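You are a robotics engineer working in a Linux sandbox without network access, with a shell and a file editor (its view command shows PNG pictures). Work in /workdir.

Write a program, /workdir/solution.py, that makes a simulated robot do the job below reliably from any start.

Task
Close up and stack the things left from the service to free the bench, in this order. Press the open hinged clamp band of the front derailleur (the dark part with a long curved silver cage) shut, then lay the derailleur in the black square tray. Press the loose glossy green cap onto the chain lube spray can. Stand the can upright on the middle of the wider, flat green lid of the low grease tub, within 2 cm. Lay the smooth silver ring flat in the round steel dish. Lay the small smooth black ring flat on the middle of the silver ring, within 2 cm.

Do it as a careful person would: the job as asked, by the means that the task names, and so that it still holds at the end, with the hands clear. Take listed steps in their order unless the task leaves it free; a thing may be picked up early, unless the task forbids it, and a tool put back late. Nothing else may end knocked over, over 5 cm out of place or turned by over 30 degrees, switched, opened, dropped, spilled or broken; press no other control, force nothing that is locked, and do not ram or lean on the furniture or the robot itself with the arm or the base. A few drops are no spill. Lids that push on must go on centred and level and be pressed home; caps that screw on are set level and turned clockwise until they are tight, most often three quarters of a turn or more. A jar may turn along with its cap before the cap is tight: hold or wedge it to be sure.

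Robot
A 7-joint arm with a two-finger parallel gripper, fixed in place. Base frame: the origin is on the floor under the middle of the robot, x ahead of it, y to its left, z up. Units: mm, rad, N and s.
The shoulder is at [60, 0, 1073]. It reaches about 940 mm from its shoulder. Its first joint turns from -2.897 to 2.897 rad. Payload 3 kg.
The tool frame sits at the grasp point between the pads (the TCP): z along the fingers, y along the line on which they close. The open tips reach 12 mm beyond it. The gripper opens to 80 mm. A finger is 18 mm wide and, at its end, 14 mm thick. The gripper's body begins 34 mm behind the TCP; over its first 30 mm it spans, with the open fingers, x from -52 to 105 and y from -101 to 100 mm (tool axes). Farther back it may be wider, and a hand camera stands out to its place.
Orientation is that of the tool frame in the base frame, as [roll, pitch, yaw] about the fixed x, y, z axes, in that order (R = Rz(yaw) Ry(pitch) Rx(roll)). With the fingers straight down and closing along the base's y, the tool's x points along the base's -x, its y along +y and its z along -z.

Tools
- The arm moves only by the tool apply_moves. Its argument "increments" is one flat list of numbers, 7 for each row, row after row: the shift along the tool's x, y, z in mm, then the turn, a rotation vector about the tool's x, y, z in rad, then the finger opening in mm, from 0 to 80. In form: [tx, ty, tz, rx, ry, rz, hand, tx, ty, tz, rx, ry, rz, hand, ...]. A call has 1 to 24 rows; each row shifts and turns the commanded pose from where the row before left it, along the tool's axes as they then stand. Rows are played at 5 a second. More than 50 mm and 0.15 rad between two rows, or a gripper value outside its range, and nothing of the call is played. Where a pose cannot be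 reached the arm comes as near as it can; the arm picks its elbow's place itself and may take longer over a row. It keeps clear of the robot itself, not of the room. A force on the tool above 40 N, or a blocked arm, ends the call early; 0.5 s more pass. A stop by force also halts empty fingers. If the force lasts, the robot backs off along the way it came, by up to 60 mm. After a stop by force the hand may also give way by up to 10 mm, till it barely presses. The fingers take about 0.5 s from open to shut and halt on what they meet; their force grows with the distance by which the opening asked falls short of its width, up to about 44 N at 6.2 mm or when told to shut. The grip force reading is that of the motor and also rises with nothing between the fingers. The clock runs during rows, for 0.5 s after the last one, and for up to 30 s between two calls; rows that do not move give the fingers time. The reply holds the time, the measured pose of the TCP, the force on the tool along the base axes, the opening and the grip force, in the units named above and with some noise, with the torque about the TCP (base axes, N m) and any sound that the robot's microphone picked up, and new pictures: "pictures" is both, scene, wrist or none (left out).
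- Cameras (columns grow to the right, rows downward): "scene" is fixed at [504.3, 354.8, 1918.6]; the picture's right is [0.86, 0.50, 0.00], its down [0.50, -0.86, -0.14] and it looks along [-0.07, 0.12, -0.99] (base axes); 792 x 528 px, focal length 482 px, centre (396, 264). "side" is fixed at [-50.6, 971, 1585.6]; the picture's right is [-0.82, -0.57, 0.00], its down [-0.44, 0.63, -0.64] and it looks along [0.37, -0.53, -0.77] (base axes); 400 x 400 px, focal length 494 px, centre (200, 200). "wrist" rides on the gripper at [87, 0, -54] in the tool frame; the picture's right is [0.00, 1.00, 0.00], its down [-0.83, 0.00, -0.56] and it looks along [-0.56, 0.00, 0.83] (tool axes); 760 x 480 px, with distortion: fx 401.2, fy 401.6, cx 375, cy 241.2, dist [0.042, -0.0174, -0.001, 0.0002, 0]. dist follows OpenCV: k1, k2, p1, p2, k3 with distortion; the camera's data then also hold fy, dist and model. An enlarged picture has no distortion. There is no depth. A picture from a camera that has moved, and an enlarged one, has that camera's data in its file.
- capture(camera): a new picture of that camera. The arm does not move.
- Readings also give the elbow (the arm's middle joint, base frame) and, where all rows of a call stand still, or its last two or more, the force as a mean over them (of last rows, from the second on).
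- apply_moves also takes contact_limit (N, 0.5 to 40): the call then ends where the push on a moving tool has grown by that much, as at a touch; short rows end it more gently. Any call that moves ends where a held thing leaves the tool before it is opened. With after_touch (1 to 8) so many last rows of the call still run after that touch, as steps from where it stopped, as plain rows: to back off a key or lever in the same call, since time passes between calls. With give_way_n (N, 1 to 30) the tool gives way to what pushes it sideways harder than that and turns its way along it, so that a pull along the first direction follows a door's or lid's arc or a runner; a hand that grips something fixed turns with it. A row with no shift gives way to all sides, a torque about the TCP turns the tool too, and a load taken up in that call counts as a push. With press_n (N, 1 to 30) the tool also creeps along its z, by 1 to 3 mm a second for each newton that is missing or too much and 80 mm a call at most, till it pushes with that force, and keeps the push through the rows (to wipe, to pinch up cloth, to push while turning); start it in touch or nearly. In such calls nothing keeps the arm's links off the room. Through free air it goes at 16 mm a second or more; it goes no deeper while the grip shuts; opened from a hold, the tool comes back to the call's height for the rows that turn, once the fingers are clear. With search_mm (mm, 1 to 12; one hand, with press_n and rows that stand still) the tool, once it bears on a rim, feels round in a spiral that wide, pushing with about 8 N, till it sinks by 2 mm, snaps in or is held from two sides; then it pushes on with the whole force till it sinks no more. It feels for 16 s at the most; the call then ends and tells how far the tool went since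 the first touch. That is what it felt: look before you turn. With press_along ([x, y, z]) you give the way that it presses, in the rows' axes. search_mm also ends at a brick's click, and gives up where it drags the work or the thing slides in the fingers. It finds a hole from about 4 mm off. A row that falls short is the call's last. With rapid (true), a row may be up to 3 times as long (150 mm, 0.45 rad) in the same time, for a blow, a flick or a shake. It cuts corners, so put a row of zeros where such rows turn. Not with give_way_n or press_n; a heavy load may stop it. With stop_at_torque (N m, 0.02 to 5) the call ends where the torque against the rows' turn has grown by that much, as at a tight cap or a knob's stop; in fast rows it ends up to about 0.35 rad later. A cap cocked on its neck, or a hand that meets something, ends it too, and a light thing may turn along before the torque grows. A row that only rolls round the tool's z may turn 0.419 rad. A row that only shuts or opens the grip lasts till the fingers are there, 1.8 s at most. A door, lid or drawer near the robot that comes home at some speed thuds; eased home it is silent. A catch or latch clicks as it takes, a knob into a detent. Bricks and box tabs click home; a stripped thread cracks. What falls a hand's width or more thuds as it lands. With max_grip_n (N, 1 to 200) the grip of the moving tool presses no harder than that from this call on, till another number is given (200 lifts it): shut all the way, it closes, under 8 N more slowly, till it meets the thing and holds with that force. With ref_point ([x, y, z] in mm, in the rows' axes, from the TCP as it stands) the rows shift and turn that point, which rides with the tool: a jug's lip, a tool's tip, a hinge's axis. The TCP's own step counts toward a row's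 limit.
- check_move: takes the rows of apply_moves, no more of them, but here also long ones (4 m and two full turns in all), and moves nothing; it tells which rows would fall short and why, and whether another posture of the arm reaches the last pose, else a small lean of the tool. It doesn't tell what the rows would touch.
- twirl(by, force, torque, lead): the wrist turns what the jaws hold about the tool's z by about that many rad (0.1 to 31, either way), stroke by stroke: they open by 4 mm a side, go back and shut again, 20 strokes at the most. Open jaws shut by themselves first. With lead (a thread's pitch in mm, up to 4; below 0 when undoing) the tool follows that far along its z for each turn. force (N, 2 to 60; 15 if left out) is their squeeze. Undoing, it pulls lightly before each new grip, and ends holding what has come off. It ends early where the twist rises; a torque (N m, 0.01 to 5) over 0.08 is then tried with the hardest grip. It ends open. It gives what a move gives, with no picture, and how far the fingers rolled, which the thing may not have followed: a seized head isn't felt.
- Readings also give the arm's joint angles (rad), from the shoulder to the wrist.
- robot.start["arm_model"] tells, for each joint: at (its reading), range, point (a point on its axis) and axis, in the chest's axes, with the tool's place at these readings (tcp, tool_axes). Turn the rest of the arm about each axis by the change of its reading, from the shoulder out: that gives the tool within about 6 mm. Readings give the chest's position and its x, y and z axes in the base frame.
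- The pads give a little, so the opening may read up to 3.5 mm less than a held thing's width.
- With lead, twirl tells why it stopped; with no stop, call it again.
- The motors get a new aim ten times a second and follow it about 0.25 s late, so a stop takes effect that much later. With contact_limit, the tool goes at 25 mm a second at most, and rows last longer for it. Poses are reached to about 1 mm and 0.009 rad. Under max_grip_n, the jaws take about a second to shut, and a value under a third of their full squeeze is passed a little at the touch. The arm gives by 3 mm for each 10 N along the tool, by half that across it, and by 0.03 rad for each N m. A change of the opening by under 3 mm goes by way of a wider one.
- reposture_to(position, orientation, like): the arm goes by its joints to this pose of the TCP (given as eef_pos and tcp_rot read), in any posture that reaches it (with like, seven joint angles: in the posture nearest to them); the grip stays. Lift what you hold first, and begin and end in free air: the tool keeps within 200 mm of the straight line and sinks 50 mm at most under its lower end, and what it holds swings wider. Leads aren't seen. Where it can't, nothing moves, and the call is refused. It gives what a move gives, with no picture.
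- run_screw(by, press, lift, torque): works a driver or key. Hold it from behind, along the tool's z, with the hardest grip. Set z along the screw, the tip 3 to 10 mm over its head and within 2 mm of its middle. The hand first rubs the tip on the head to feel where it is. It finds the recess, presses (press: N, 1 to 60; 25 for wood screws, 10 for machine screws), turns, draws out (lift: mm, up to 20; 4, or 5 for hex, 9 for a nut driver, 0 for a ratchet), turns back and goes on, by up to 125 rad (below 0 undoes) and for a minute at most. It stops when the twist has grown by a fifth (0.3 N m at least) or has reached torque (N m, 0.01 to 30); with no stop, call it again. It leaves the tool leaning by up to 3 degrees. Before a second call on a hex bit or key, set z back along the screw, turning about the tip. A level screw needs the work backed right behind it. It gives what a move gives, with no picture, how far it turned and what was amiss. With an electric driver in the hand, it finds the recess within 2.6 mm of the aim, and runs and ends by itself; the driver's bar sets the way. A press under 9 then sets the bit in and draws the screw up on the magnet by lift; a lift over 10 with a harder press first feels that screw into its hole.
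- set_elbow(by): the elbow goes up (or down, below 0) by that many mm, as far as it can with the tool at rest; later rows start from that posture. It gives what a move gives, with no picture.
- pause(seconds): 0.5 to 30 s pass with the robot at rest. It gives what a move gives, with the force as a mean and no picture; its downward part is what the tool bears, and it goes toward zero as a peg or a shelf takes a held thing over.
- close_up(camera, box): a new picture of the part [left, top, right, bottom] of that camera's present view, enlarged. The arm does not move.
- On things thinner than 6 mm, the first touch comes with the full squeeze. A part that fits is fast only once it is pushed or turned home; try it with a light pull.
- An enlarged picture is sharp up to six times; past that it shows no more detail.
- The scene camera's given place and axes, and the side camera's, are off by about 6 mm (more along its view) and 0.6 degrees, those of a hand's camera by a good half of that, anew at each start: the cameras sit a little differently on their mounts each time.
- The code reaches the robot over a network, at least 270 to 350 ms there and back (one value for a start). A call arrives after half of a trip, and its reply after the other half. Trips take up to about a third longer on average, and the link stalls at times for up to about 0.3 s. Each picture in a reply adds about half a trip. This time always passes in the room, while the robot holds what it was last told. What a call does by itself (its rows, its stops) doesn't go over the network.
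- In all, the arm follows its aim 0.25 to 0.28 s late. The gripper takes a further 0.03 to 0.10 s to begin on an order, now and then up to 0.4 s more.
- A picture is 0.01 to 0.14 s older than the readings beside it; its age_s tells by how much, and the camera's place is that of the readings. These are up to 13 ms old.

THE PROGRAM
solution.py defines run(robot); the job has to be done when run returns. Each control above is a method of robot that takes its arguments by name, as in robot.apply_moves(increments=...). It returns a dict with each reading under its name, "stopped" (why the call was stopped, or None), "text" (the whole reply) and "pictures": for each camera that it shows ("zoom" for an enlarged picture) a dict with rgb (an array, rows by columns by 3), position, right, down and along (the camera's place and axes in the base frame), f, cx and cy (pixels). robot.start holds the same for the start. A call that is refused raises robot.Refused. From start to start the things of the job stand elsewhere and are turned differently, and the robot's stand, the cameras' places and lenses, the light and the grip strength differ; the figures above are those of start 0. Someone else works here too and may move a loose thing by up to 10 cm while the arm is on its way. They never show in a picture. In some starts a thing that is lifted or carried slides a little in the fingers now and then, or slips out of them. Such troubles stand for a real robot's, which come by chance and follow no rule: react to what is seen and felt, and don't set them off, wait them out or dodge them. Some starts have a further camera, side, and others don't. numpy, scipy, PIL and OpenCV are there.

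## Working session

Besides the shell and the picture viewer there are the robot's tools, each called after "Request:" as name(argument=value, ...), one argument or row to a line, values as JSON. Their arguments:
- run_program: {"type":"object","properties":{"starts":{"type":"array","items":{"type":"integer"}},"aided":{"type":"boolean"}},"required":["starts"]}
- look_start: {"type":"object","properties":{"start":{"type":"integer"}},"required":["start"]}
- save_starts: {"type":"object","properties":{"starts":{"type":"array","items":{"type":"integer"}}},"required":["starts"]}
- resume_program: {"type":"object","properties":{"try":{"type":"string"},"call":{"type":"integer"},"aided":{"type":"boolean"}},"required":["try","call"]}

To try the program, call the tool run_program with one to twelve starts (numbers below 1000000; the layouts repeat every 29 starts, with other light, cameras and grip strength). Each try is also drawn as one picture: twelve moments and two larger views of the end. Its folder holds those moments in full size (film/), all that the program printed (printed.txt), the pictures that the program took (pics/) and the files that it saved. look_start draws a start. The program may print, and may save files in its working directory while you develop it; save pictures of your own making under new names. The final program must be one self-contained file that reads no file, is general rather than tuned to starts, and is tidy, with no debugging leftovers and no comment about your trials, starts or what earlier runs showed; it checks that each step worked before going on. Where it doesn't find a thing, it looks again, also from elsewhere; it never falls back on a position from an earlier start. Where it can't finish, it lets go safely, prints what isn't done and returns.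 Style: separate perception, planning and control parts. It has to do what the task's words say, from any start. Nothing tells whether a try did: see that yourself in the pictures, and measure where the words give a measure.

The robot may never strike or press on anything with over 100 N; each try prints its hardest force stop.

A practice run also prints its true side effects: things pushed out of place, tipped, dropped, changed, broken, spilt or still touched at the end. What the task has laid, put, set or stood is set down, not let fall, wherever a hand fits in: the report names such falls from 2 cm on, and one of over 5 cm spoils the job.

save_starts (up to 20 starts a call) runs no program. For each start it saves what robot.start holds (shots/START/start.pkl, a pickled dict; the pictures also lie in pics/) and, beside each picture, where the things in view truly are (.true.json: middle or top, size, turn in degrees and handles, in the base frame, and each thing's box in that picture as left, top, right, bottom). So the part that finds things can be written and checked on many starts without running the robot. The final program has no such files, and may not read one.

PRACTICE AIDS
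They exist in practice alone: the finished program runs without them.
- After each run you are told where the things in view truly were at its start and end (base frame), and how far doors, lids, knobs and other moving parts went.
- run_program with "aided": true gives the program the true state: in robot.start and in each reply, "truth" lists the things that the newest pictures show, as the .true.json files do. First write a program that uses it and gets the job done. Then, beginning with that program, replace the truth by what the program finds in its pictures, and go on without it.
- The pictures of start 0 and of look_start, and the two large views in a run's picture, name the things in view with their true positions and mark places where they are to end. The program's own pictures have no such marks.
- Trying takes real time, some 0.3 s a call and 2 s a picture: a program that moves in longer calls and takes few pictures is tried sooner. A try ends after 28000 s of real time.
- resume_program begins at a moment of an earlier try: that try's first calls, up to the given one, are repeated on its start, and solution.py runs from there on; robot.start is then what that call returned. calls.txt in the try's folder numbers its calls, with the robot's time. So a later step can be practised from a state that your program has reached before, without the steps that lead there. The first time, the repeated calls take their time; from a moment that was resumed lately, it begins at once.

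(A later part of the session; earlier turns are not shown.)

```bash
cd /workdir && sed -n 1,420p src/p1_perception.py
```

```text
# ======================================================================================
# Perception: cameras, the shapes of the things, and finding those shapes in pictures
# ======================================================================================


def camera_pose(picture):
    axes = np.column_stack([picture["right"], picture["down"], picture["along"]])
    return Pose(picture["position"], Rotation.from_matrix(axes).as_matrix())


class View:
    """One picture and its camera's pose as given; mount is a measured correction of that pose."""

    def __init__(self, picture, given=None, mount=None):
        self.rgb = picture["rgb"]
        self.height, self.width = self.rgb.shape[:2]
        self.given = given or camera_pose(picture)
        self.pose = self.given @ (mount or Pose())
        self.focal = np.array([picture["f"], picture.get("fy", picture["f"])])
        self.centre = np.array([picture["cx"], picture["cy"]]) - 0.5
        self.distortion = picture.get("dist")
        self.usable = np.zeros((self.height, self.width), np.float32)
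        self.usable[3:-3, 3:-3] = 1
        self.tone = np.log(self.rgb.astype(np.float32) + 15)
        self._slopes = None

    def project(self, points):
        c = self.pose.local(points)
        n = c[..., :2] / np.maximum(c[..., 2:], 1.0)
        if self.distortion is not None:
            k1, k2, p1, p2 = self.distortion[:4]
            x, y = n[..., 0], n[..., 1]
            r = np.minimum(x * x + y * y, 2.0)
            gain = 1 + k1 * r + k2 * r * r
            n = np.stack([x * gain + 2 * p1 * x * y + p2 * (r + 2 * x * x),
                          y * gain + 2 * p2 * x * y + p1 * (r + 2 * y * y)], -1)
        return n * self.focal + self.centre

    def on_plane(self, pixels, z):
        n = (np.asarray(pixels, float).reshape(-1, 2) - self.centre) / self.focal
        if self.distortion is not None:
            n = cv2.undistortPoints(n[:, None], np.eye(3), np.array(self.distortion, float))[:, 0]
        rays = np.column_stack([n, np.ones(len(n))]) @ self.pose.R.T
        return self.pose.p + rays * ((z - self.pose.p[2]) / np.minimum(rays[:, 2:], -1e-3))

    def mm_per_pixel(self, points):
        return np.maximum(self.pose.local(points)[..., 2], 1.0) / self.focal[0]

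    @staticmethod
    def sample(image, pixels):
        grid = np.clip(pixels, -9, 9000).astype(np.float32)
        grid = grid if grid.ndim == 3 else grid[:, None]
        values = cv2.remap(image, grid, None, cv2.INTER_LINEAR)
        return values.reshape(pixels.shape[:-1] + image.shape[2:])

    def sees(self, pixels):
        return self.sample(self.usable, pixels) > 0.99

    def hide(self, points, margin=4):
        """Leave out the part of the picture that the hull of these points covers."""
        points = points[self.pose.local(points)[:, 2] > 8]
        if len(points) > 2:
            hull = cv2.convexHull(np.clip(self.project(points), -4000, 4000).astype(np.int32))
            cv2.fillConvexPoly(self.usable, hull, 0)
            cv2.polylines(self.usable, [hull], True, 0, 2 * margin)

    def colours(self, points):
        """The colours at those of the points that are in view."""
        pixels = self.project(points)
        return self.sample(self.rgb, pixels)[self.sees(pixels)].astype(float) + 1

    @property
    def slopes(self):
        if self._slopes is None:
            self._slopes = tone_slopes(self.tone, 0.8)
        return self._slopes

    def from_above(self, corner, cells, step):
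        """The picture laid flat on a level plane: its tones, and where they are usable."""
        grid = lattice(np.arange(cells[0]), np.arange(cells[1]), [0]) * step + corner
        pixels = self.project(grid).reshape(cells[0], cells[1], 2)
        shrink = step / float(np.median(self.mm_per_pixel(grid[::97])))
        tone = cv2.GaussianBlur(self.tone, (0, 0), 0.4 * shrink) if shrink > 1.2 else self.tone
        return self.sample(tone, pixels), self.sees(pixels)


def tone_slopes(tone, sigma):
    """Slopes of the three colour tones along the columns and along the rows."""
    smooth = cv2.GaussianBlur(tone, (0, 0), sigma)
    return cv2.Scharr(smooth, -1, 1, 0, scale=1 / 32), cv2.Scharr(smooth, -1, 0, 1, scale=1 / 32)


# ---------------------------------------------------------------------------- shapes


def trace(corners, spacing, closed=True):
    """Points and tangents along a polyline."""
    corners = np.asarray(corners, float)
    if closed:
        corners = np.vstack([corners, corners[:1]])
    steps = np.diff(corners, axis=0)
    ends = np.cumsum(np.linalg.norm(steps, axis=1))
    along = np.arange(spacing / 2, ends[-1], spacing)
    side = np.searchsorted(ends, along)
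    tangents = steps[side] / np.linalg.norm(steps[side], axis=1, keepdims=True)
    return corners[side + 1] - tangents * (ends[side] - along)[:, None], tangents


def level(corners, z):
    return np.column_stack([np.asarray(corners, float), np.full(len(corners), float(z))])


def oval(x, y, short, long, degrees, z):
    return Pose([x, y, z], about_z(math.radians(degrees))).world(circle(0.5, 0, 24) * [short, long, 1])


def rounded_box(half_x, half_y, radius, z):
    arc = circle(radius, 0, 24)
    return np.vstack([arc[np.arange(6 * k, 6 * k + 7) % 24] + [sx * (half_x - radius), sy * (half_y - radius), z]
                      for k, (sx, sy) in enumerate([(1, 1), (-1, 1), (-1, -1), (1, -1)])])


def joined(traces):
    return np.vstack([t[0] for t in traces]), np.vstack([t[1] for t in traces])


class Turned:
    """A round thing: its section as (radius, height) corners, with the origin under its foot.

    rims are the circles that show as edges, walls the stretches whose outline shows, and
    marks the circles that are looked for from above.
    """

    def __init__(self, name, section, rims, walls, marks, looks_right):
        self.name, self.rims, self.walls, self.looks_right = name, rims, walls, looks_right
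        self.radius, self.height = np.max(section, axis=0)
        self.turns, self.step = [0.0], min(1.6, self.radius / 14)
        self.marks = [(z, trace(circle(r, 0, 72), 0.7), 1.0) for r, z in marks]
        self.hull = np.vstack([circle(r, z, 20) for r, z in section if r > 0])
        self.parts = [self.hull]
        outline = np.vstack([section, trace(level(section, 0), 11)[0][:, :2]])
        self.skin = np.vstack([circle(r, z, 1 + int(0.7 * r)) for r, z in outline])
        solid = np.zeros((int(self.height * 4) + 17, int(self.radius * 4) + 17), np.uint8)
        cv2.fillPoly(solid, [np.round(np.array(section) * 4 + 8).astype(np.int32)], 1)
        self._solid = solid > 0

    def blocks(self, points, eye, start=1.5):
        """Which of the points (own frame) the thing's own body hides from the eye."""
        rays = eye - points
        rays /= np.linalg.norm(rays, axis=1, keepdims=True)
        along = np.arange(start, math.hypot(2 * self.radius, self.height), 1.0)
        q = points[:, None] + rays[:, None] * along[None, :, None]
        row = np.clip(q[..., 2] * 4 + 8.5, 0, self._solid.shape[0] - 1).astype(int)
        column = np.clip(np.hypot(q[..., 0], q[..., 1]) * 4 + 8.5, 0, self._solid.shape[1] - 1).astype(int)
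        return self._solid[row, column].sum(1) > 1

    def edges(self, eye):
        """Points and tangents (own frame) of the edges that show from the eye."""
        points, tangents = joined([trace(circle(r, z, 72), 1.2 + r / 25) for r, z in self.rims])
        outward = points * [1, 1, 0] / np.hypot(points[:, :1], points[:, 1:2])
        hidden = self.blocks(points + 0.5 * outward, eye) & self.blocks(points - 0.5 * outward, eye)
        traces = [(points[~hidden], tangents[~hidden])]
        away, bearing = math.hypot(eye[0], eye[1]), math.atan2(eye[1], eye[0])
        for r0, z0, r1, z1 in self.walls:
            cosine = (r0 + (r1 - r0) * (eye[2] - z0) / (z1 - z0)) / max(away, 1e-6)
            for side in (-1, 1) if abs(cosine) < 0.95 else ():
                out = heading(bearing + side * math.acos(cosine))
                line, along = trace([out * r0 + UP * z0, out * r1 + UP * z1], 2.0, closed=False)
                hidden = self.blocks(line + out, eye)
                traces.append((line[~hidden], along[~hidden]))
        return joined(traces)


class Rounded(Turned):
    """A convex, glossy round thing: its highlights wander, so only its outline and rims count."""

    def __init__(self, name, section, rims, marks, looks_right):
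        super().__init__(name, section, rims, [], marks, looks_right)
        self._surface = np.vstack([circle(r, z, 90) for r, z in section if r > 0])

    def edges(self, eye):
        middle = UP * self.height / 2
        rays = (self._surface - eye) @ rot(swing(UP, unit(middle - eye)))
        flat = rays[:, :2] / np.maximum(rays[:, 2:], 30) * max(np.linalg.norm(middle - eye), 30)
        order = cv2.convexHull(flat.astype(np.float32), returnPoints=False)[:, 0]
        order = np.append(order, order[0])
        ends = np.append(0, np.cumsum(np.linalg.norm(np.diff(flat[order], axis=0), axis=1)))
        along = np.arange(0.5, ends[-1] - 0.5, 1.5)
        before, after = (np.column_stack([np.interp(along + k, ends, c) for c in self._surface[order].T])
                         for k in (-0.5, 0.5))
        outline = (before + after) / 2, (after - before) / np.linalg.norm(after - before, axis=1, keepdims=True)
        return joined([outline, super().edges(eye)]) if self.rims else outline


class Outlined:
    """A thing known by lines on it; marks are the level ones that are looked for from above."""

    def __init__(self, name, lines, marks, parts, turns, step, looks_right):
        self.name, self.marks, self.turns, self.step, self.looks_right = name, marks, turns, step, looks_right
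        self.parts = parts
        self.hull = self.skin = np.vstack(parts)
        self._edges = joined(lines)
        self.radius = np.hypot(self.hull[:, 0], self.hull[:, 1]).max()
        self.height = self.hull[:, 2].max()

    def edges(self, eye):
        return self._edges


def brightness(view, pose, points):
    colours = view.colours(pose.world(points))
    return colours.mean(1) if len(colours) > 3 else np.full(1, np.nan)


def is_green(colours):
    return (colours[..., 1] > 1.16 * colours[..., 0] + 3) & (colours[..., 1] > 1.06 * colours[..., 2] + 2)


def green_share(view, pose, points):
    colours = view.colours(pose.world(points))
    return is_green(colours).mean() if len(colours) > 3 else np.nan


def disc(radius, z):
    return np.vstack([circle(radius * k / 4, z, 10 * k) for k in range(1, 5)])


def looks_black_ring(view, pose):
    """Its glossy top may shine, so it is told by being thin: the ground shows in and around it."""
    close, apart = (np.median(brightness(view, pose, circle(r, 10, 40))) for r in (21, 28))
    hole = np.percentile(brightness(view, pose, disc(10, 10)), 80)
    return 0.68 < close / apart < 1.05 and 0.78 < close / hole < 1.45


def looks_silver_ring(view, pose):
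    band = brightness(view, pose, circle(18.5, 12, 40))
    around = np.median(brightness(view, pose, circle(31, 6, 40)))
    return np.percentile(band, 20) > 0.5 * around and not green_share(view, pose, circle(18.5, 12, 40)) > 0.3


def looks_dish(view, pose):
    return np.median(brightness(view, pose, disc(50, 13))) > 0.8 * np.median(brightness(view, pose, circle(88, 20, 60)))


def looks_cap(view, pose):
    return green_share(view, pose, disc(24, 30)) > 0.55


def looks_tub(view, pose):
    return green_share(view, pose, circle(38, 49, 60)) > 0.8


def looks_can(view, pose):
    nozzle = np.median(brightness(view, pose, disc(6, 161)))
    return nozzle > 70 and not green_share(view, pose, disc(24, 142)) > 0.4


def looks_capped_can(view, pose):
    return green_share(view, pose, disc(24, 160)) > 0.55


def looks_tray(view, pose):
    inside = np.median(brightness(view, pose, lattice(np.arange(-70, 71, 14), np.arange(-84, 85, 14), [25])))
    return inside < 0.75 * np.median(brightness(view, pose, trace(rounded_box(108, 124, 20, 25), 8)[0]))


def looks_derailleur(view, pose):
    return np.median(brightness(view, pose, lattice([-6, 0, 6, 12], np.arange(-42, 25, 5), [12]))) < 170


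RING_BORE = 14.5


def ring_shape(name, outer, height, looks_right, inner=RING_BORE):
    section = [(inner, 0), (outer, 0), (outer, height), (inner, height)]
    top = [(inner, height), (outer, height)]
    return Turned(name, section, top + [(inner, 0), (outer, 0)], [(outer, 0, outer, height)], top, looks_right)


BLACK_RING = ring_shape("black ring", 17.35, 9.8, looks_black_ring)
SILVER_RING = ring_shape("silver ring", 22.1, 11.8, looks_silver_ring)
DISH_FLOOR = 13.2
DISH = Turned("steel dish", [(0, 0), (64, 0), (74.2, 41.6), (72, 41.6), (63.2, 12.7), (0, 12.7)],
              [(74.2, 41.6), (63.2, 12.7)], [], [(74.2, 41.6), (63.2, 12.7)], looks_dish)
CAP_SECTION = [(32.5, 0), (31.7, 41), (31.3, 42.9), (30.2, 44.5), (28.6, 45.6), (26.7, 46), (0, 46)]
CAP = Rounded("green cap", [(0, 0)] + CAP_SECTION, [], [(31.5, 43)], looks_cap)
TUB = Turned("grease tub", [(0, 0), (39, 0), (39, 35), (43, 35), (43, 47.5), (42, 49), (0, 49)],
             [(42.5, 48.6), (38.9, 1.5)], [(39, 0, 39, 35)], [(42.5, 48.5)], looks_tub)
CAN = Turned("spray can", [(0, 0), (32.6, 0), (32.6, 125), (24, 141), (16.5, 146), (16.5, 149.5), (8, 149.5),
                           (8, 161.5), (0, 161.5)],
             [(32.7, 0), (32.5, 124), (16.2, 149.4), (13.1, 149.5), (7.8, 160)], [(32.6, 3, 32.6, 123)],
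             [(32.6, 2), (32.5, 124), (16.2, 149.5), (13.1, 149.5), (7.8, 160)], looks_can)
CAP_SEAT = 130.3
CAPPED_CAN = Rounded("capped spray can", [(0, 0), (32.6, 0)] + [(r, CAP_SEAT + z) for r, z in CAP_SECTION],
                     [(32.6, CAP_SEAT)], [(31.5, 173), (32.6, 2)], looks_capped_can)

TRAY_FLOOR, TRAY_RIM, TRAY_INSIDE = 3.5, 34.0, (73.0, 88.0)
TRAY = Outlined("black tray",
                [trace(rounded_box(87.5, 102.8, 13, TRAY_RIM), 4), trace(rounded_box(81.7, 97, 13, TRAY_RIM), 8)],
                [(TRAY_RIM, trace(rounded_box(87.5, 102.8, 13, 0), 1.5), 1.0)],
                [np.vstack([trace(rounded_box(73 + k, 88 + k, 13, z), 8)[0] for k, z in [(3, 3), (9, 34), (15, 34)]])],
                np.radians(np.arange(0, 180, 3)), 2.5, looks_tray)

# The derailleur's frame: z up from its foot, x along the clamp's hinge towards the cage.
HINGE = np.array([-26.2, -22.7, 17.0])
BAND_CENTRE, BAND_RADIUS, BAND_WIDTH = np.array([-26.2, -4.7, 17.3]), 17.2, 16.0
CAGE_TOP = [(-1.4, -85.5), (-4.9, -78.9), (18.6, -65.5), (21.5, -57.5), (34.9, -37.5), (45.2, -13.1), (49.9, 13.2),
            (47.2, 31.4), (37.7, 44.3), (40.4, 52.0), (51.8, 53.2), (65.2, 48.9), (69.1, 42.2), (66.0, 8.0),
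            (56.9, -27.5), (40.5, -56.0), (19.8, -74.9)]
CAGE_HOLES = [(51.3, 43.0, 6.1, 21.9, 77), (56.6, 19.4, 8.0, 20.6, 4), (54.1, -6.2, 6.6, 6.6, 0),
              (50.3, -23.9, 6.7, 6.7, 0), (37.9, -45.8, 9.8, 24.8, 144)]
CAGE_LOW = [(-16.2, -92.0), (-20.2, -84.8), (3.8, -70.7), (6.3, -62.4), (19.5, -41.5), (29.5, -15.0), (34.3, 11.0),
            (31.8, 27.0), (22.3, 40.0), (25.0, 48.5)]
FOOT = [(-12.5, -30), (-9, -43), (-3, -50.5), (4, -52.2), (11, -50), (17, -42), (22, -30), (26, -10), (26, 5),
        (22, 18), (16, 29), (8, 34), (0, 34)]
CABLE_ARM = [(34, 52), (31, 62), (29.5, 75), (30.5, 88), (34.5, 102), (38, 114), (38, 126)]


def derailleur_shape():
    cage = [level(CAGE_TOP, 51.7)] + [oval(*hole, 51.7) for hole in CAGE_HOLES]
    screws = [oval(-3.5, y, 7.4, 7.4, 0, 27.5) for y in (12, 27.3)]
    low = trace(level(CAGE_LOW, 34.5), 2.0, closed=False)
    foot = trace(level(FOOT, 6), 2.0, closed=False)
    lines = [trace(loop, 1.5) for loop in cage + screws + [oval(4.7, -9.6, 15.2, 15.2, 0, 5.5)]] + [low, foot]
    marks = [(51.7, joined([trace(loop, 1.0) for loop in cage]), 3.0), (34.5, low, 1.0)]
    top, under, base, arm = (trace(level(line, z), 8)[0] for line, z in
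                             [(CAGE_TOP, 52), (CAGE_LOW, 33), (FOOT, 0), (CABLE_ARM, 36)])
    parts = [np.vstack([top, under, base]), np.vstack([arm - [4, 0, 0], arm + [4, 0, 5]]),
             lattice([-35, -19], [-24, -12, 0, 12, 22], [0, 17, 34])]
    return Outlined("derailleur", lines, marks, parts, np.radians(np.arange(0, 360, 4)), 1.6, looks_derailleur)


DERAILLEUR = derailleur_shape()


def band_edges(angle):
    """The edges of the clamp's hinged half (derailleur's frame) when it is open by the angle."""
    arc = [BAND_CENTRE - HINGE + BAND_RADIUS * np.array([0, math.cos(a), math.sin(a)])
           for a in np.radians(np.arange(170, 14, -5))]
    side, lug = np.array([BAND_WIDTH / 2, 0, 0]), np.array([0, 45.0, 4.5])
    points, tangents = joined([trace(np.vstack([arc, lug]) + k * side, 1.0, closed=False) for k in (-1, 1)]
                              + [trace([lug - side, lug + side], 0.7, closed=False)])
    hinge = Pose(HINGE, rot([angle, 0, 0]))
    return hinge.world(points), tangents @ hinge.R.T


def finger_hulls(opening):
    """Corners (tool frame) of the tip and of the shank of each finger."""
    half = opening / 2
    tip = lattice([-9.5, 9.5], [half - 1, half + 14], [-8, 11])
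    shank = np.vstack([lattice([-10, 10], [half, half + 15], [-6]), lattice([-11, 11], [half + 3, half + 29], [-36])])
    return [hull * [1, side, 1] for side in (-1, 1) for hull in (tip, shank)]


# ---------------------------------------------------------------------------- fitting


def edge_profiles(view, points, tangents, offsets):
    """Edge strength across the projected edges, at offsets in mm, for the points in view."""
    pixels = view.project(points)
    along = view.project(points + 0.3 * tangents) - pixels
    scale = view.mm_per_pixel(points)
    length = np.linalg.norm(along, axis=1)
    keep = view.sees(pixels) & (length * scale > 0.05)
    if not keep.any():
        return keep, None, None, None, None
    pixels, scale, along = pixels[keep], scale[keep], along[keep] / length[keep, None]
    normals = along[:, ::-1] * [1, -1]
    spots = pixels[:, None] + normals[:, None] * (offsets[None, :] / scale[:, None])[..., None]
    gx, gy = (view.sample(slope, spots) for slope in view.slopes)
    across = np.linalg.norm(gx * normals[:, None, :1] + gy * normals[:, None, 1:], axis=2)
    askew = np.linalg.norm(gx * along[:, None, :1] + gy * along[:, None, 1:], axis=2)
    return keep, pixels, normals, scale, np.maximum(across - 1.5 * askew, 0) * view.sees(spots)


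def saturated(strength):
    return strength ** 2 / (strength ** 2 + 0.025 ** 2)


def support(view, points, tangents, slack=0.5):
    """How well the picture bears out these edges (0 to 1), and the share of them in view."""
    slack = max(slack, 0.7 * float(np.median(view.mm_per_pixel(points))))
    keep, _, _, _, strength = edge_profiles(view, points, tangents, np.linspace(-slack, slack, 5))
    return (float(saturated(strength.max(1)).mean()) if keep.any() else 0.0), float(keep.mean())


def shape_support(view, shape, pose, slack=0.5):
    points, tangents = shape.edges(pose.local(view.pose.p))
    return support(view, pose.world(points), tangents @ pose.R.T, slack)


def edge_matches(view, shape, pose, reach):
    """For the shape's edge points, the nearest clear edge of the picture within reach."""
    points, tangents = shape.edges(pose.local(view.pose.p))
    if len(points) < 8:
        return None
    reach = max(reach, 1.5 * float(view.mm_per_pixel(pose.world(points.mean(0)))))
    offsets = np.linspace(-reach, reach, 31)
    keep, pixels, normals, scale, strength = edge_profiles(view, pose.world(points), tangents @ pose.R.T, offsets)
    if keep.sum() < 8:
        return None
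    before, at, after = strength[:, :-2], strength[:, 1:-1], strength[:, 2:]
    merit = ((at > before) & (at >= after)) * np.sqrt(at) * saturated(at) * np.exp(-(offsets[1:-1] / reach) ** 2)
    rows, best = np.arange(len(at)), merit.argmax(1)
    before, at, after = before[rows, best], at[rows, best], after[rows, best]
    fraction = np.clip(0.5 * (after - before) / np.maximum(2 * at - before - after, 1e-9), -0.5, 0.5)
    shift = (offsets[1:-1][best] + fraction * (offsets[1] - offsets[0])) / scale
    weight = np.sqrt(saturated(at)) * (merit[rows, best] > 0) * scale
    return view, points[keep], pixels + normals * shift[:, None], normals * weight[:, None]


FROM_NEAR, FROM_AFAR = (3.0, 1.5, 0.8), (10.0, 10.0, 5.0, 3.0, 1.5, 0.8)
ANY_MOVE = np.eye(6)


def fit_shape(views, shape, pose, moves=None, reaches=FROM_NEAR, reluctance=0.03):
    """Move the shape onto the pictures' edges, on its support unless other moves are given.

    moves has a row (shift, turn) in the base frame for each way in which the shape may move.
    """
```

```bash
cd /workdir && sed -n 420,760p src/p1_perception.py
```

```text
    """
    if moves is None:
        moves = ANY_MOVE[[0, 1] if isinstance(shape, Turned) and abs(pose.axis[2]) > 0.9 else [0, 1, 5]]
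    for reach in reaches:
        matches = [m for m in (edge_matches(view, shape, pose, reach) for view in views) if m]
        if not matches:
            break
        middle = pose.world([0, 0, shape.height / 2])

        def moved(x):
            change = x @ moves
            return pose.turned(change[3:] / 40, middle).shifted(change[:3])

        def misfit(x):
            trial = moved(x)
            terms = [((view.project(trial.world(points)) - pixels) * normals).sum(1)
                     for view, points, pixels, normals in matches]
            return np.concatenate(terms + [reluctance * x])

        pose = moved(least_squares(misfit, np.zeros(len(moves)), loss="cauchy", f_scale=reach / 4, max_nfev=25).x)
    return pose


class Sighting:
    """Where a shape was seen: its score in the search, its edges' match and the share in view."""

    def __init__(self, views, shape, pose, score=0.6, slack=0.5):
        self.pose, self.score, self.middle = pose, score, pose.world(UP * shape.height / 2)
        self.match, self.share = np.mean([shape_support(view, shape, pose, slack) for view in views], axis=0)


def refitted(view, shape, sighting):
    """A fit may catch on the wrong one of two close edges; try it from all around as well."""
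    for offset in circle(4.5, 0, 8) if sighting.match < 0.88 else ():
        trial = Sighting([view], shape, fit_shape([view], shape, sighting.pose.shifted(offset)))
        if trial.match > sighting.match + 0.03 and trial.share > 0.9 * sighting.share:
            sighting = trial
    return sighting


def direction_field(view, corner, cells, step):
    """Edges of the picture laid flat, as complex numbers at twice their normal's angle."""
    tone, usable = view.from_above(corner, cells, step)
    along_y, along_x = tone_slopes(tone, 0.9)
    doubled = ((along_x + 1j * along_y) ** 2).sum(2)
    usable = cv2.erode(usable.astype(np.uint8), np.ones((5, 5)))
    return (doubled / (np.abs(doubled) + 0.035 ** 2) * usable).astype(np.complex64)


def search_upright(view, shape, low, high, base, count=4, any_looks=False):
    """The likeliest upright poses of the shape on a support at height base, within a box."""
    step = max(shape.step, 0.75 * float(view.mm_per_pixel(np.append((low + high) / 2, base))))
    pad = shape.radius + 4 * step
    corner = np.array([low[0] - pad, low[1] - pad, base])
    cells = [fft.next_fast_len(int((high[k] - low[k] + 2 * pad) / step)) for k in (0, 1)]
    fields = {z: fft.fft2(direction_field(view, corner + UP * z, cells, step)) for z in {m[0] for m in shape.marks}}
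    total = sum(weight for _, _, weight in shape.marks)
    best, best_turn = np.full(cells, -1.0, np.float32), np.zeros(cells, np.float32)
    for turn in shape.turns:
        R, product = about_z(turn), 0
        for z, (points, tangents), weight in shape.marks:
            cell = np.round(points @ R.T / step).astype(int)
            t = tangents @ R.T
            stencil = np.zeros(cells, np.complex64)
            np.add.at(stencil, (cell[:, 0], cell[:, 1]), -(t[:, 0] + 1j * t[:, 1]) ** 2 * weight / total / len(t))
            product = product + fields[z] * np.conj(fft.fft2(stencil))
        score = fft.ifft2(product).real
        best_turn[score > best] = turn
        best = np.maximum(best, score)
    edge = int(pad / step)
    inner = np.zeros(cells, bool)
    inner[edge:-edge, edge:-edge] = True
    peaks = np.argwhere(inner & (best > 0.2) & (best == ndimage.maximum_filter(best, int(14 / step))))
    found = []
    for i, j in sorted(peaks, key=lambda cell: -best[cell[0], cell[1]])[:30]:
        pose = Pose(corner + [i * step, j * step, 0], about_z(best_turn[i, j]))
        sighting = Sighting([view], shape, fit_shape([view], shape, pose), float(best[i, j]))
        if any_looks or shape.looks_right(view, sighting.pose):
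            found.append(sighting)
            if len(found) == count:
                break
    return sorted(found, key=lambda s: -s.match - s.score)


def green_patches(view, middle, reach):
    """Points, level with the middle, at which the picture shows green patches as wide as the cap or less."""
    corner, cells = middle - [reach, reach, 0], int(2 * reach / 3)
    tone, usable = view.from_above(corner, (cells, cells), 3.0)
    green = ndimage.binary_fill_holes(is_green(np.exp(tone) - 14) & usable)
    depth = cv2.GaussianBlur(3 * ndimage.distance_transform_edt(green), (0, 0), 1.5)
    peaks = np.argwhere((depth > 12) & (depth < 40) & (depth == ndimage.maximum_filter(depth, 15)))
    return corner + level(3 * peaks, 0)


def tilted(pose, about, tilts):
    """The pose tipped about a point by each of the tilts, towards all sides."""
    return [pose.turned(tilt * heading(bearing), about)
            for tilt in tilts for bearing in BEARINGS[::max(1, round(1.6 / max(tilt, 0.06)))]]


def best_fits(views, shape, starts, moves, count):
    """Sightings fitted from the likeliest starts, the best first; that one is also tried slid along its axis."""
    reaches = [reach for reach in FROM_AFAR if reach < shape.radius / 3]
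    starts = sorted(starts, key=lambda start: -Sighting(views, shape, start, slack=reaches[0] / 3).match)
    found = [Sighting(views, shape, fit_shape(views, shape, start, moves, reaches)) for start in starts[:count]]
    best, steps = max(found, key=lambda s: s.match).pose, shape.height // 25
    found += [Sighting(views, shape, fit_shape(views, shape, best @ Pose(UP * 6 * k), moves))
              for k in np.arange(-steps, steps + 1)]
    return sorted(found, key=lambda s: -s.match)


def right_way_round(views, pose, likely_axis):
    """The cap's outline hardly tells its ends apart, but the open one is dark and has a crisp lip."""
    turned_over = pose @ Pose(UP * CAP.height, rot([0.0, math.pi, 0.0]))
    ways = [fit_shape(views, CAP, way, ANY_MOVE) for way in (pose, turned_over)]
    lip, tangents = trace(circle(31.7, 0, 72), 1.0)
    for view in sorted(views, key=lambda view: abs(abs(unit(pose.local(view.pose.p))[2]) - 0.6)):
        open_near, shut_near = sorted(ways, key=lambda way: way.local(view.pose.p)[2])
        sight = unit(open_near.local(view.pose.p) - UP * CAP.height / 2)
        near = lip[:, :2] @ unit(sight[:2]) > 10
        crispness, share = support(view, open_near.world(lip[near]), tangents[near] @ open_near.R.T, 0.6)
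        if share > 0.7 and 0.2 < -sight[2] < 0.93:
            end, wall = (np.median(brightness(view, open_near, p)) for p in (-0.8 * lip[near], lip[near] + UP * 12))
            return open_near if crispness > 0.79 and end < 0.9 * wall else shut_near
    return max(ways, key=lambda way: way.axis @ likely_axis)


def band_opening(view, pose):
    """The angle by which the derailleur's band stands open in the picture."""
    angles = np.radians(np.arange(0, 111, 5))
    edges = [band_edges(angle) for angle in angles]
    return angles[np.argmax([support(view, pose.world(p), t @ pose.R.T)[0] for p, t in edges])]


def held_pose(view, shape, expected, tool):
    """Where a held thing is: between the pads it can only slide and turn about their line."""
    x, y, z = tool.R.T
    moves = np.array([[*x, 0, 0, 0], [*y, 0, 0, 0], [*z, 0, 0, 0], [0, 0, 0, *y]])
    best = Sighting([view], shape, fit_shape([view], shape, expected, moves[1:2]))
    for count, reaches in (3, FROM_NEAR), (3, FROM_AFAR), (4, FROM_AFAR):
        trial = Sighting([view], shape, fit_shape([view], shape, expected, moves[:count], reaches, 0.3))
        if trial.match > best.match + 0.1 and trial.share > 0.8 * best.share and trial.pose.gap(expected)[0] < 18:
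            best = trial
    return best.pose


def clutter(view, centre, half):
    """Points of a level square at which the picture shows the edges of things."""
    corner = centre - [half, half, 0]
    tone, usable = view.from_above(corner, (int(half * 2), int(half * 2)), 1.0)
    strength = np.hypot(*tone_slopes(tone, 1.0)).mean(2) * cv2.erode(usable.astype(np.uint8), np.ones((7, 7)))
    if not strength.any():
        return np.zeros((0, 3))
    busy = strength > 3 * np.percentile(strength[strength > 0], 40) + 0.025
    cells = np.argwhere(cv2.blur(busy.astype(np.float32), (3, 3))[::3, ::3] > 0.3) * 3
    return level(cells, 0) + corner


# ---------------------------------------------------------------------------- calibration


def peak_offset(scores):
    """The place of the highest score, between cells, and how firm it is in each direction."""
    i, j = np.unravel_index(scores.argmax(), scores.shape)
    if scores[i, j] < 0.7 or min(i, j) == 0 or max(i, j) == len(scores) - 1:
        return None
    q = scores[i - 1:i + 2, j - 1:j + 2]
    cross = (q[2, 2] + q[0, 0] - q[0, 2] - q[2, 0]) / 4
    bend = -np.array([[q[2, 1] + q[0, 1] - 2 * q[1, 1], cross], [cross, q[1, 2] + q[1, 0] - 2 * q[1, 1]]])
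    firmness, directions = np.linalg.eigh(bend)
    if firmness[0] < 1e-4:
        return None
    fraction = np.linalg.solve(bend, [q[2, 1] - q[0, 1], q[1, 2] - q[1, 0]]) / 2
    if np.abs(fraction).max() > 1.5:
        return None
    return np.array([i, j]) - len(scores) // 2 + fraction, (directions * np.sqrt(firmness / firmness[1])).T


def grain_ties(views, centre, reach, half=220, patch=16):
    """Pairs of rays from two pictures that meet the same spot of the bench's grain."""
    corner, flats, ties = centre - [half, half, 0], [], []
    for view in views:
        tone, usable = view.from_above(corner, (2 * half, 2 * half), 1.0)
        grey = tone.mean(2)
        dark = ndimage.maximum_filter(grey < np.percentile(grey, 80) - 0.7, 9)
        grain = cv2.GaussianBlur(grey, (0, 0), 0.8) - cv2.GaussianBlur(grey, (0, 0), 4)
        flats.append((view, grain, ndimage.minimum_filter(usable & ~dark, 2 * patch)))
    spots = lattice(*[np.arange(patch + reach, 2 * half - patch - reach, 20)] * 2).astype(int)
    for k, (first, grain, plain) in enumerate(flats):
        for second, other, also_plain in flats[k + 1:]:
            for i, j in spots[(plain & also_plain)[spots[:, 0], spots[:, 1]]]:
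                wide = patch + reach
                peak = peak_offset(cv2.matchTemplate(other[i - wide:i + wide, j - wide:j + wide],
                                                     grain[i - patch:i + patch, j - patch:j + patch],
                                                     cv2.TM_CCOEFF_NORMED))
                if peak:
                    spot = corner + [i, j, 0]
                    rays = first.pose.local(spot), second.pose.local(spot + [*peak[0], 0])
                    ties.append(([first.given.p, second.given.p], [first.given.R, second.given.R], rays, peak[1]))
    return [np.array(column) for column in zip(*ties)]


def calibrate(views, centre):
    """The hand camera's mount correction and the bench's height, or None if they stay unsure."""
    x = np.append(np.zeros(6), centre[2])
    for reach in (28, 5):
        for view in views:
            view.pose = view.given @ Pose(x[:3], rot(x[3:6] / 300))
        ties = grain_ties(views, np.append(centre[:2], x[6]), reach)
        if not ties or len(ties[0]) < 40:
            return None
        places, axes, rays, firmness = ties

        def misfit(y):
            eyes = places + axes @ y[:3]
            lines = np.einsum("nkij,nkj->nki", axes, rays @ rot(y[3:6] / 300).T)
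            spots = (eyes + lines * (y[6] - eyes[..., 2:]) / lines[..., 2:])[..., :2]
            return np.append(np.einsum("nij,nj->ni", firmness, spots[:, 0] - spots[:, 1]), 0.02 * y[:6])

        for scale in (3.0, 1.0, 0.3):
            x = least_squares(misfit, x, loss="cauchy", f_scale=scale).x
    if np.median(np.abs(misfit(x))) > 0.3:
        return None
    return Pose(x[:3], rot(x[3:6] / 300)), x[6]


# ---------------------------------------------------------------------------- the bench

# For each thing that may carry another: the height and the radius of the face on which it does.
CARRIERS = {TRAY: (TRAY_FLOOR, 85), DISH: (DISH_FLOOR, 60), TUB: (TUB.height, 32),
            SILVER_RING: (SILVER_RING.height, 14)}
MAY_REST_ON = {DERAILLEUR: [TRAY], CAP: [DISH, TUB], CAPPED_CAN: [TUB], SILVER_RING: [DISH],
               BLACK_RING: [DISH, SILVER_RING]}
# The match that tells a thing from what looks like it; a little less confirms it where it was before.
SURE_MATCH = {DERAILLEUR: 0.64, TRAY: 0.64, CAN: 0.64, CAP: 0.7, CAPPED_CAN: 0.68, TUB: 0.75, DISH: 0.75,
              SILVER_RING: 0.72, BLACK_RING: 0.86}


class Bench:
    """What is known of the bench: its height, and where each thing was seen first (its home) and last.

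    Things that were dropped or have gone from their place are upset: they may lie in any way.
    """

    def __init__(self):
        self.height = 760.0  # A usual workbench, until calibration has measured this one.
        self.poses, self.homes, self.upset = {}, {}, set()

    def set_height(self, height):
        self.poses = {shape: pose.raised(height - self.height) for shape, pose in self.poses.items()}
        self.height = height

    def supports(self, shape):
        """The top, middle and radius of each known thing on which this shape may rest."""
        return [(self.poses[c].p[2] + CARRIERS[c][0], self.poses[c].p, CARRIERS[c][1])
                for c in MAY_REST_ON.get(shape, []) if c in self.poses]

    def rest_height(self, shape, point):
        return max([self.height] + [top for top, middle, radius in self.supports(shape)
                                    if flat_distance(point, middle) < radius])

    def upright(self, shape, pose):
        """The thing standing on what is under this pose."""
        standing = Pose(pose.p, None if isinstance(shape, Turned) else about_z(pose.yaw))
        return standing.at_height(self.rest_height(shape, pose.p))

    def stands(self, shape, within=(1.0, 0.01)):
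        pose = self.poses[shape]
        return abs(pose.p[2] - self.rest_height(shape, pose.p)) < within[0] and pose.tilt < within[1]

    def standing(self, view, shape, low, high):
        """Sightings of the shape within a box, upright on the bench or on what may carry it."""
        found = search_upright(view, shape, low, high, self.height)
        for top, middle, radius in self.supports(shape):
            if np.all(middle[:2] + radius > low) and np.all(middle[:2] - radius < high):
                found += search_upright(view, shape, middle[:2] - radius, middle[:2] + radius, top, 2)
        return [s for s in found if abs(self.rest_height(shape, s.pose.p) - s.pose.p[2]) < 1]

    def askew(self, view, shape, low, high):
        """Sightings of the shape within a box at any tilt; one picture leaves their height a guess."""
        if shape in (CAP, CAPPED_CAN):
            points = green_patches(view, np.append((low + high) / 2, self.height + 35), np.max(high - low) / 2 + 90)
            if shape is CAP and CAN in self.poses:
                points = np.vstack([points, green_patches(view, self.poses[CAN].p + UP * (CAP_SEAT + 25), 70)])
            tilts = (0.0, 0.4, 0.8, 1.2, 1.57) if shape is CAP else (1.2, 1.57, 1.9)
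            groups = [tilted(Pose(point + UP * (CAP.height / 2 - shape.height)), point, tilts) for point in points]
        else:
            groups = [tilted(s.pose, s.middle, (0.0, 0.25, 0.5, 0.8))
                      for s in search_upright(view, shape, low, high, self.height + 15, any_looks=True)]
        return [s for starts in groups for s in best_fits([view], shape, starts, ANY_MOVE[[0, 1, 3, 4, 5]], 5)[:2]]

    def candidates(self, view, shape, low, high):
        """Sightings of the shape within a box; an upset thing may lie in any way."""
        found = self.standing(view, shape, low, high)
        return found + self.askew(view, shape, low, high) if shape in self.upset else found

    def leads(self, view, shape, middle, reach):
        """Likely places of the shape in a picture, the likeliest first."""
        corners = view.on_plane(lattice([0, view.width], [0, view.height]), self.height)[:, :2]
        low, high = np.maximum(corners.min(0), middle[:2] - reach), np.minimum(corners.max(0), middle[:2] + reach)
        if np.any(high - low < 50):
            return []
        found = [s for s in self.candidates(view, shape, low, high) if s.share > 0.5 and s.match + s.score > 1.1]
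        return sorted(found, key=lambda s: -s.match - s.score)

    def recognise(self, view, shape, around, reach):
        """Look for the shape near a point of a close picture, upright or as it lay before, and note where it is."""
        found = [s for s in self.standing(view, shape, around[:2] - reach, around[:2] + reach) if s.share > 0.5]
        needed = SURE_MATCH[shape]
        if shape in self.poses:
            again = Sighting([view], shape, fit_shape([view], shape, self.poses[shape]))
            if not self.stands(shape) or again.share > 0.12 and all(again.match > s.match - 0.03 for s in found):
                found, needed = [again], needed - 0.08 * (shape in self.homes)
        best = found and refitted(view, shape, max(found, key=lambda s: s.match))
        if not best or best.match < needed:
            self.upset |= {shape} & self.homes.keys() & MAY_REST_ON.keys()
            return None
        self.poses[shape] = best.pose
        self.homes.setdefault(shape, best.pose)
        return best.pose

    def locate(self, views, shape, guesses):
        """Note the pose of an upset thing that fits pictures from two sides, given each picture's guesses."""
        starts = [s.pose.shifted(unit(view.pose.p - s.middle) * nearer)
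                  for view, sightings in zip(views, guesses) for s in sightings for nearer in range(-24, 61, 4)]
        best = best_fits(views, shape, starts, ANY_MOVE, 8)[0]
        pose = right_way_round(views, best.pose, self.poses.get(CAP, Pose()).axis) if shape is CAP else best.pose
        if best.match < SURE_MATCH[shape] or best.share < 0.6:
            return None
        if isinstance(shape, Turned):
            pose = Pose(pose.p, tipped(pose.bearing, pose.tilt))
        level_pose = fit_shape(views, shape, self.upright(shape, pose))
        stands = pose.tilt < 0.15 and Sighting(views, shape, level_pose).match > best.match - 0.04
        self.poses[shape] = level_pose if stands else pose
        self.upset.discard(shape)
        return self.poses[shape]
```

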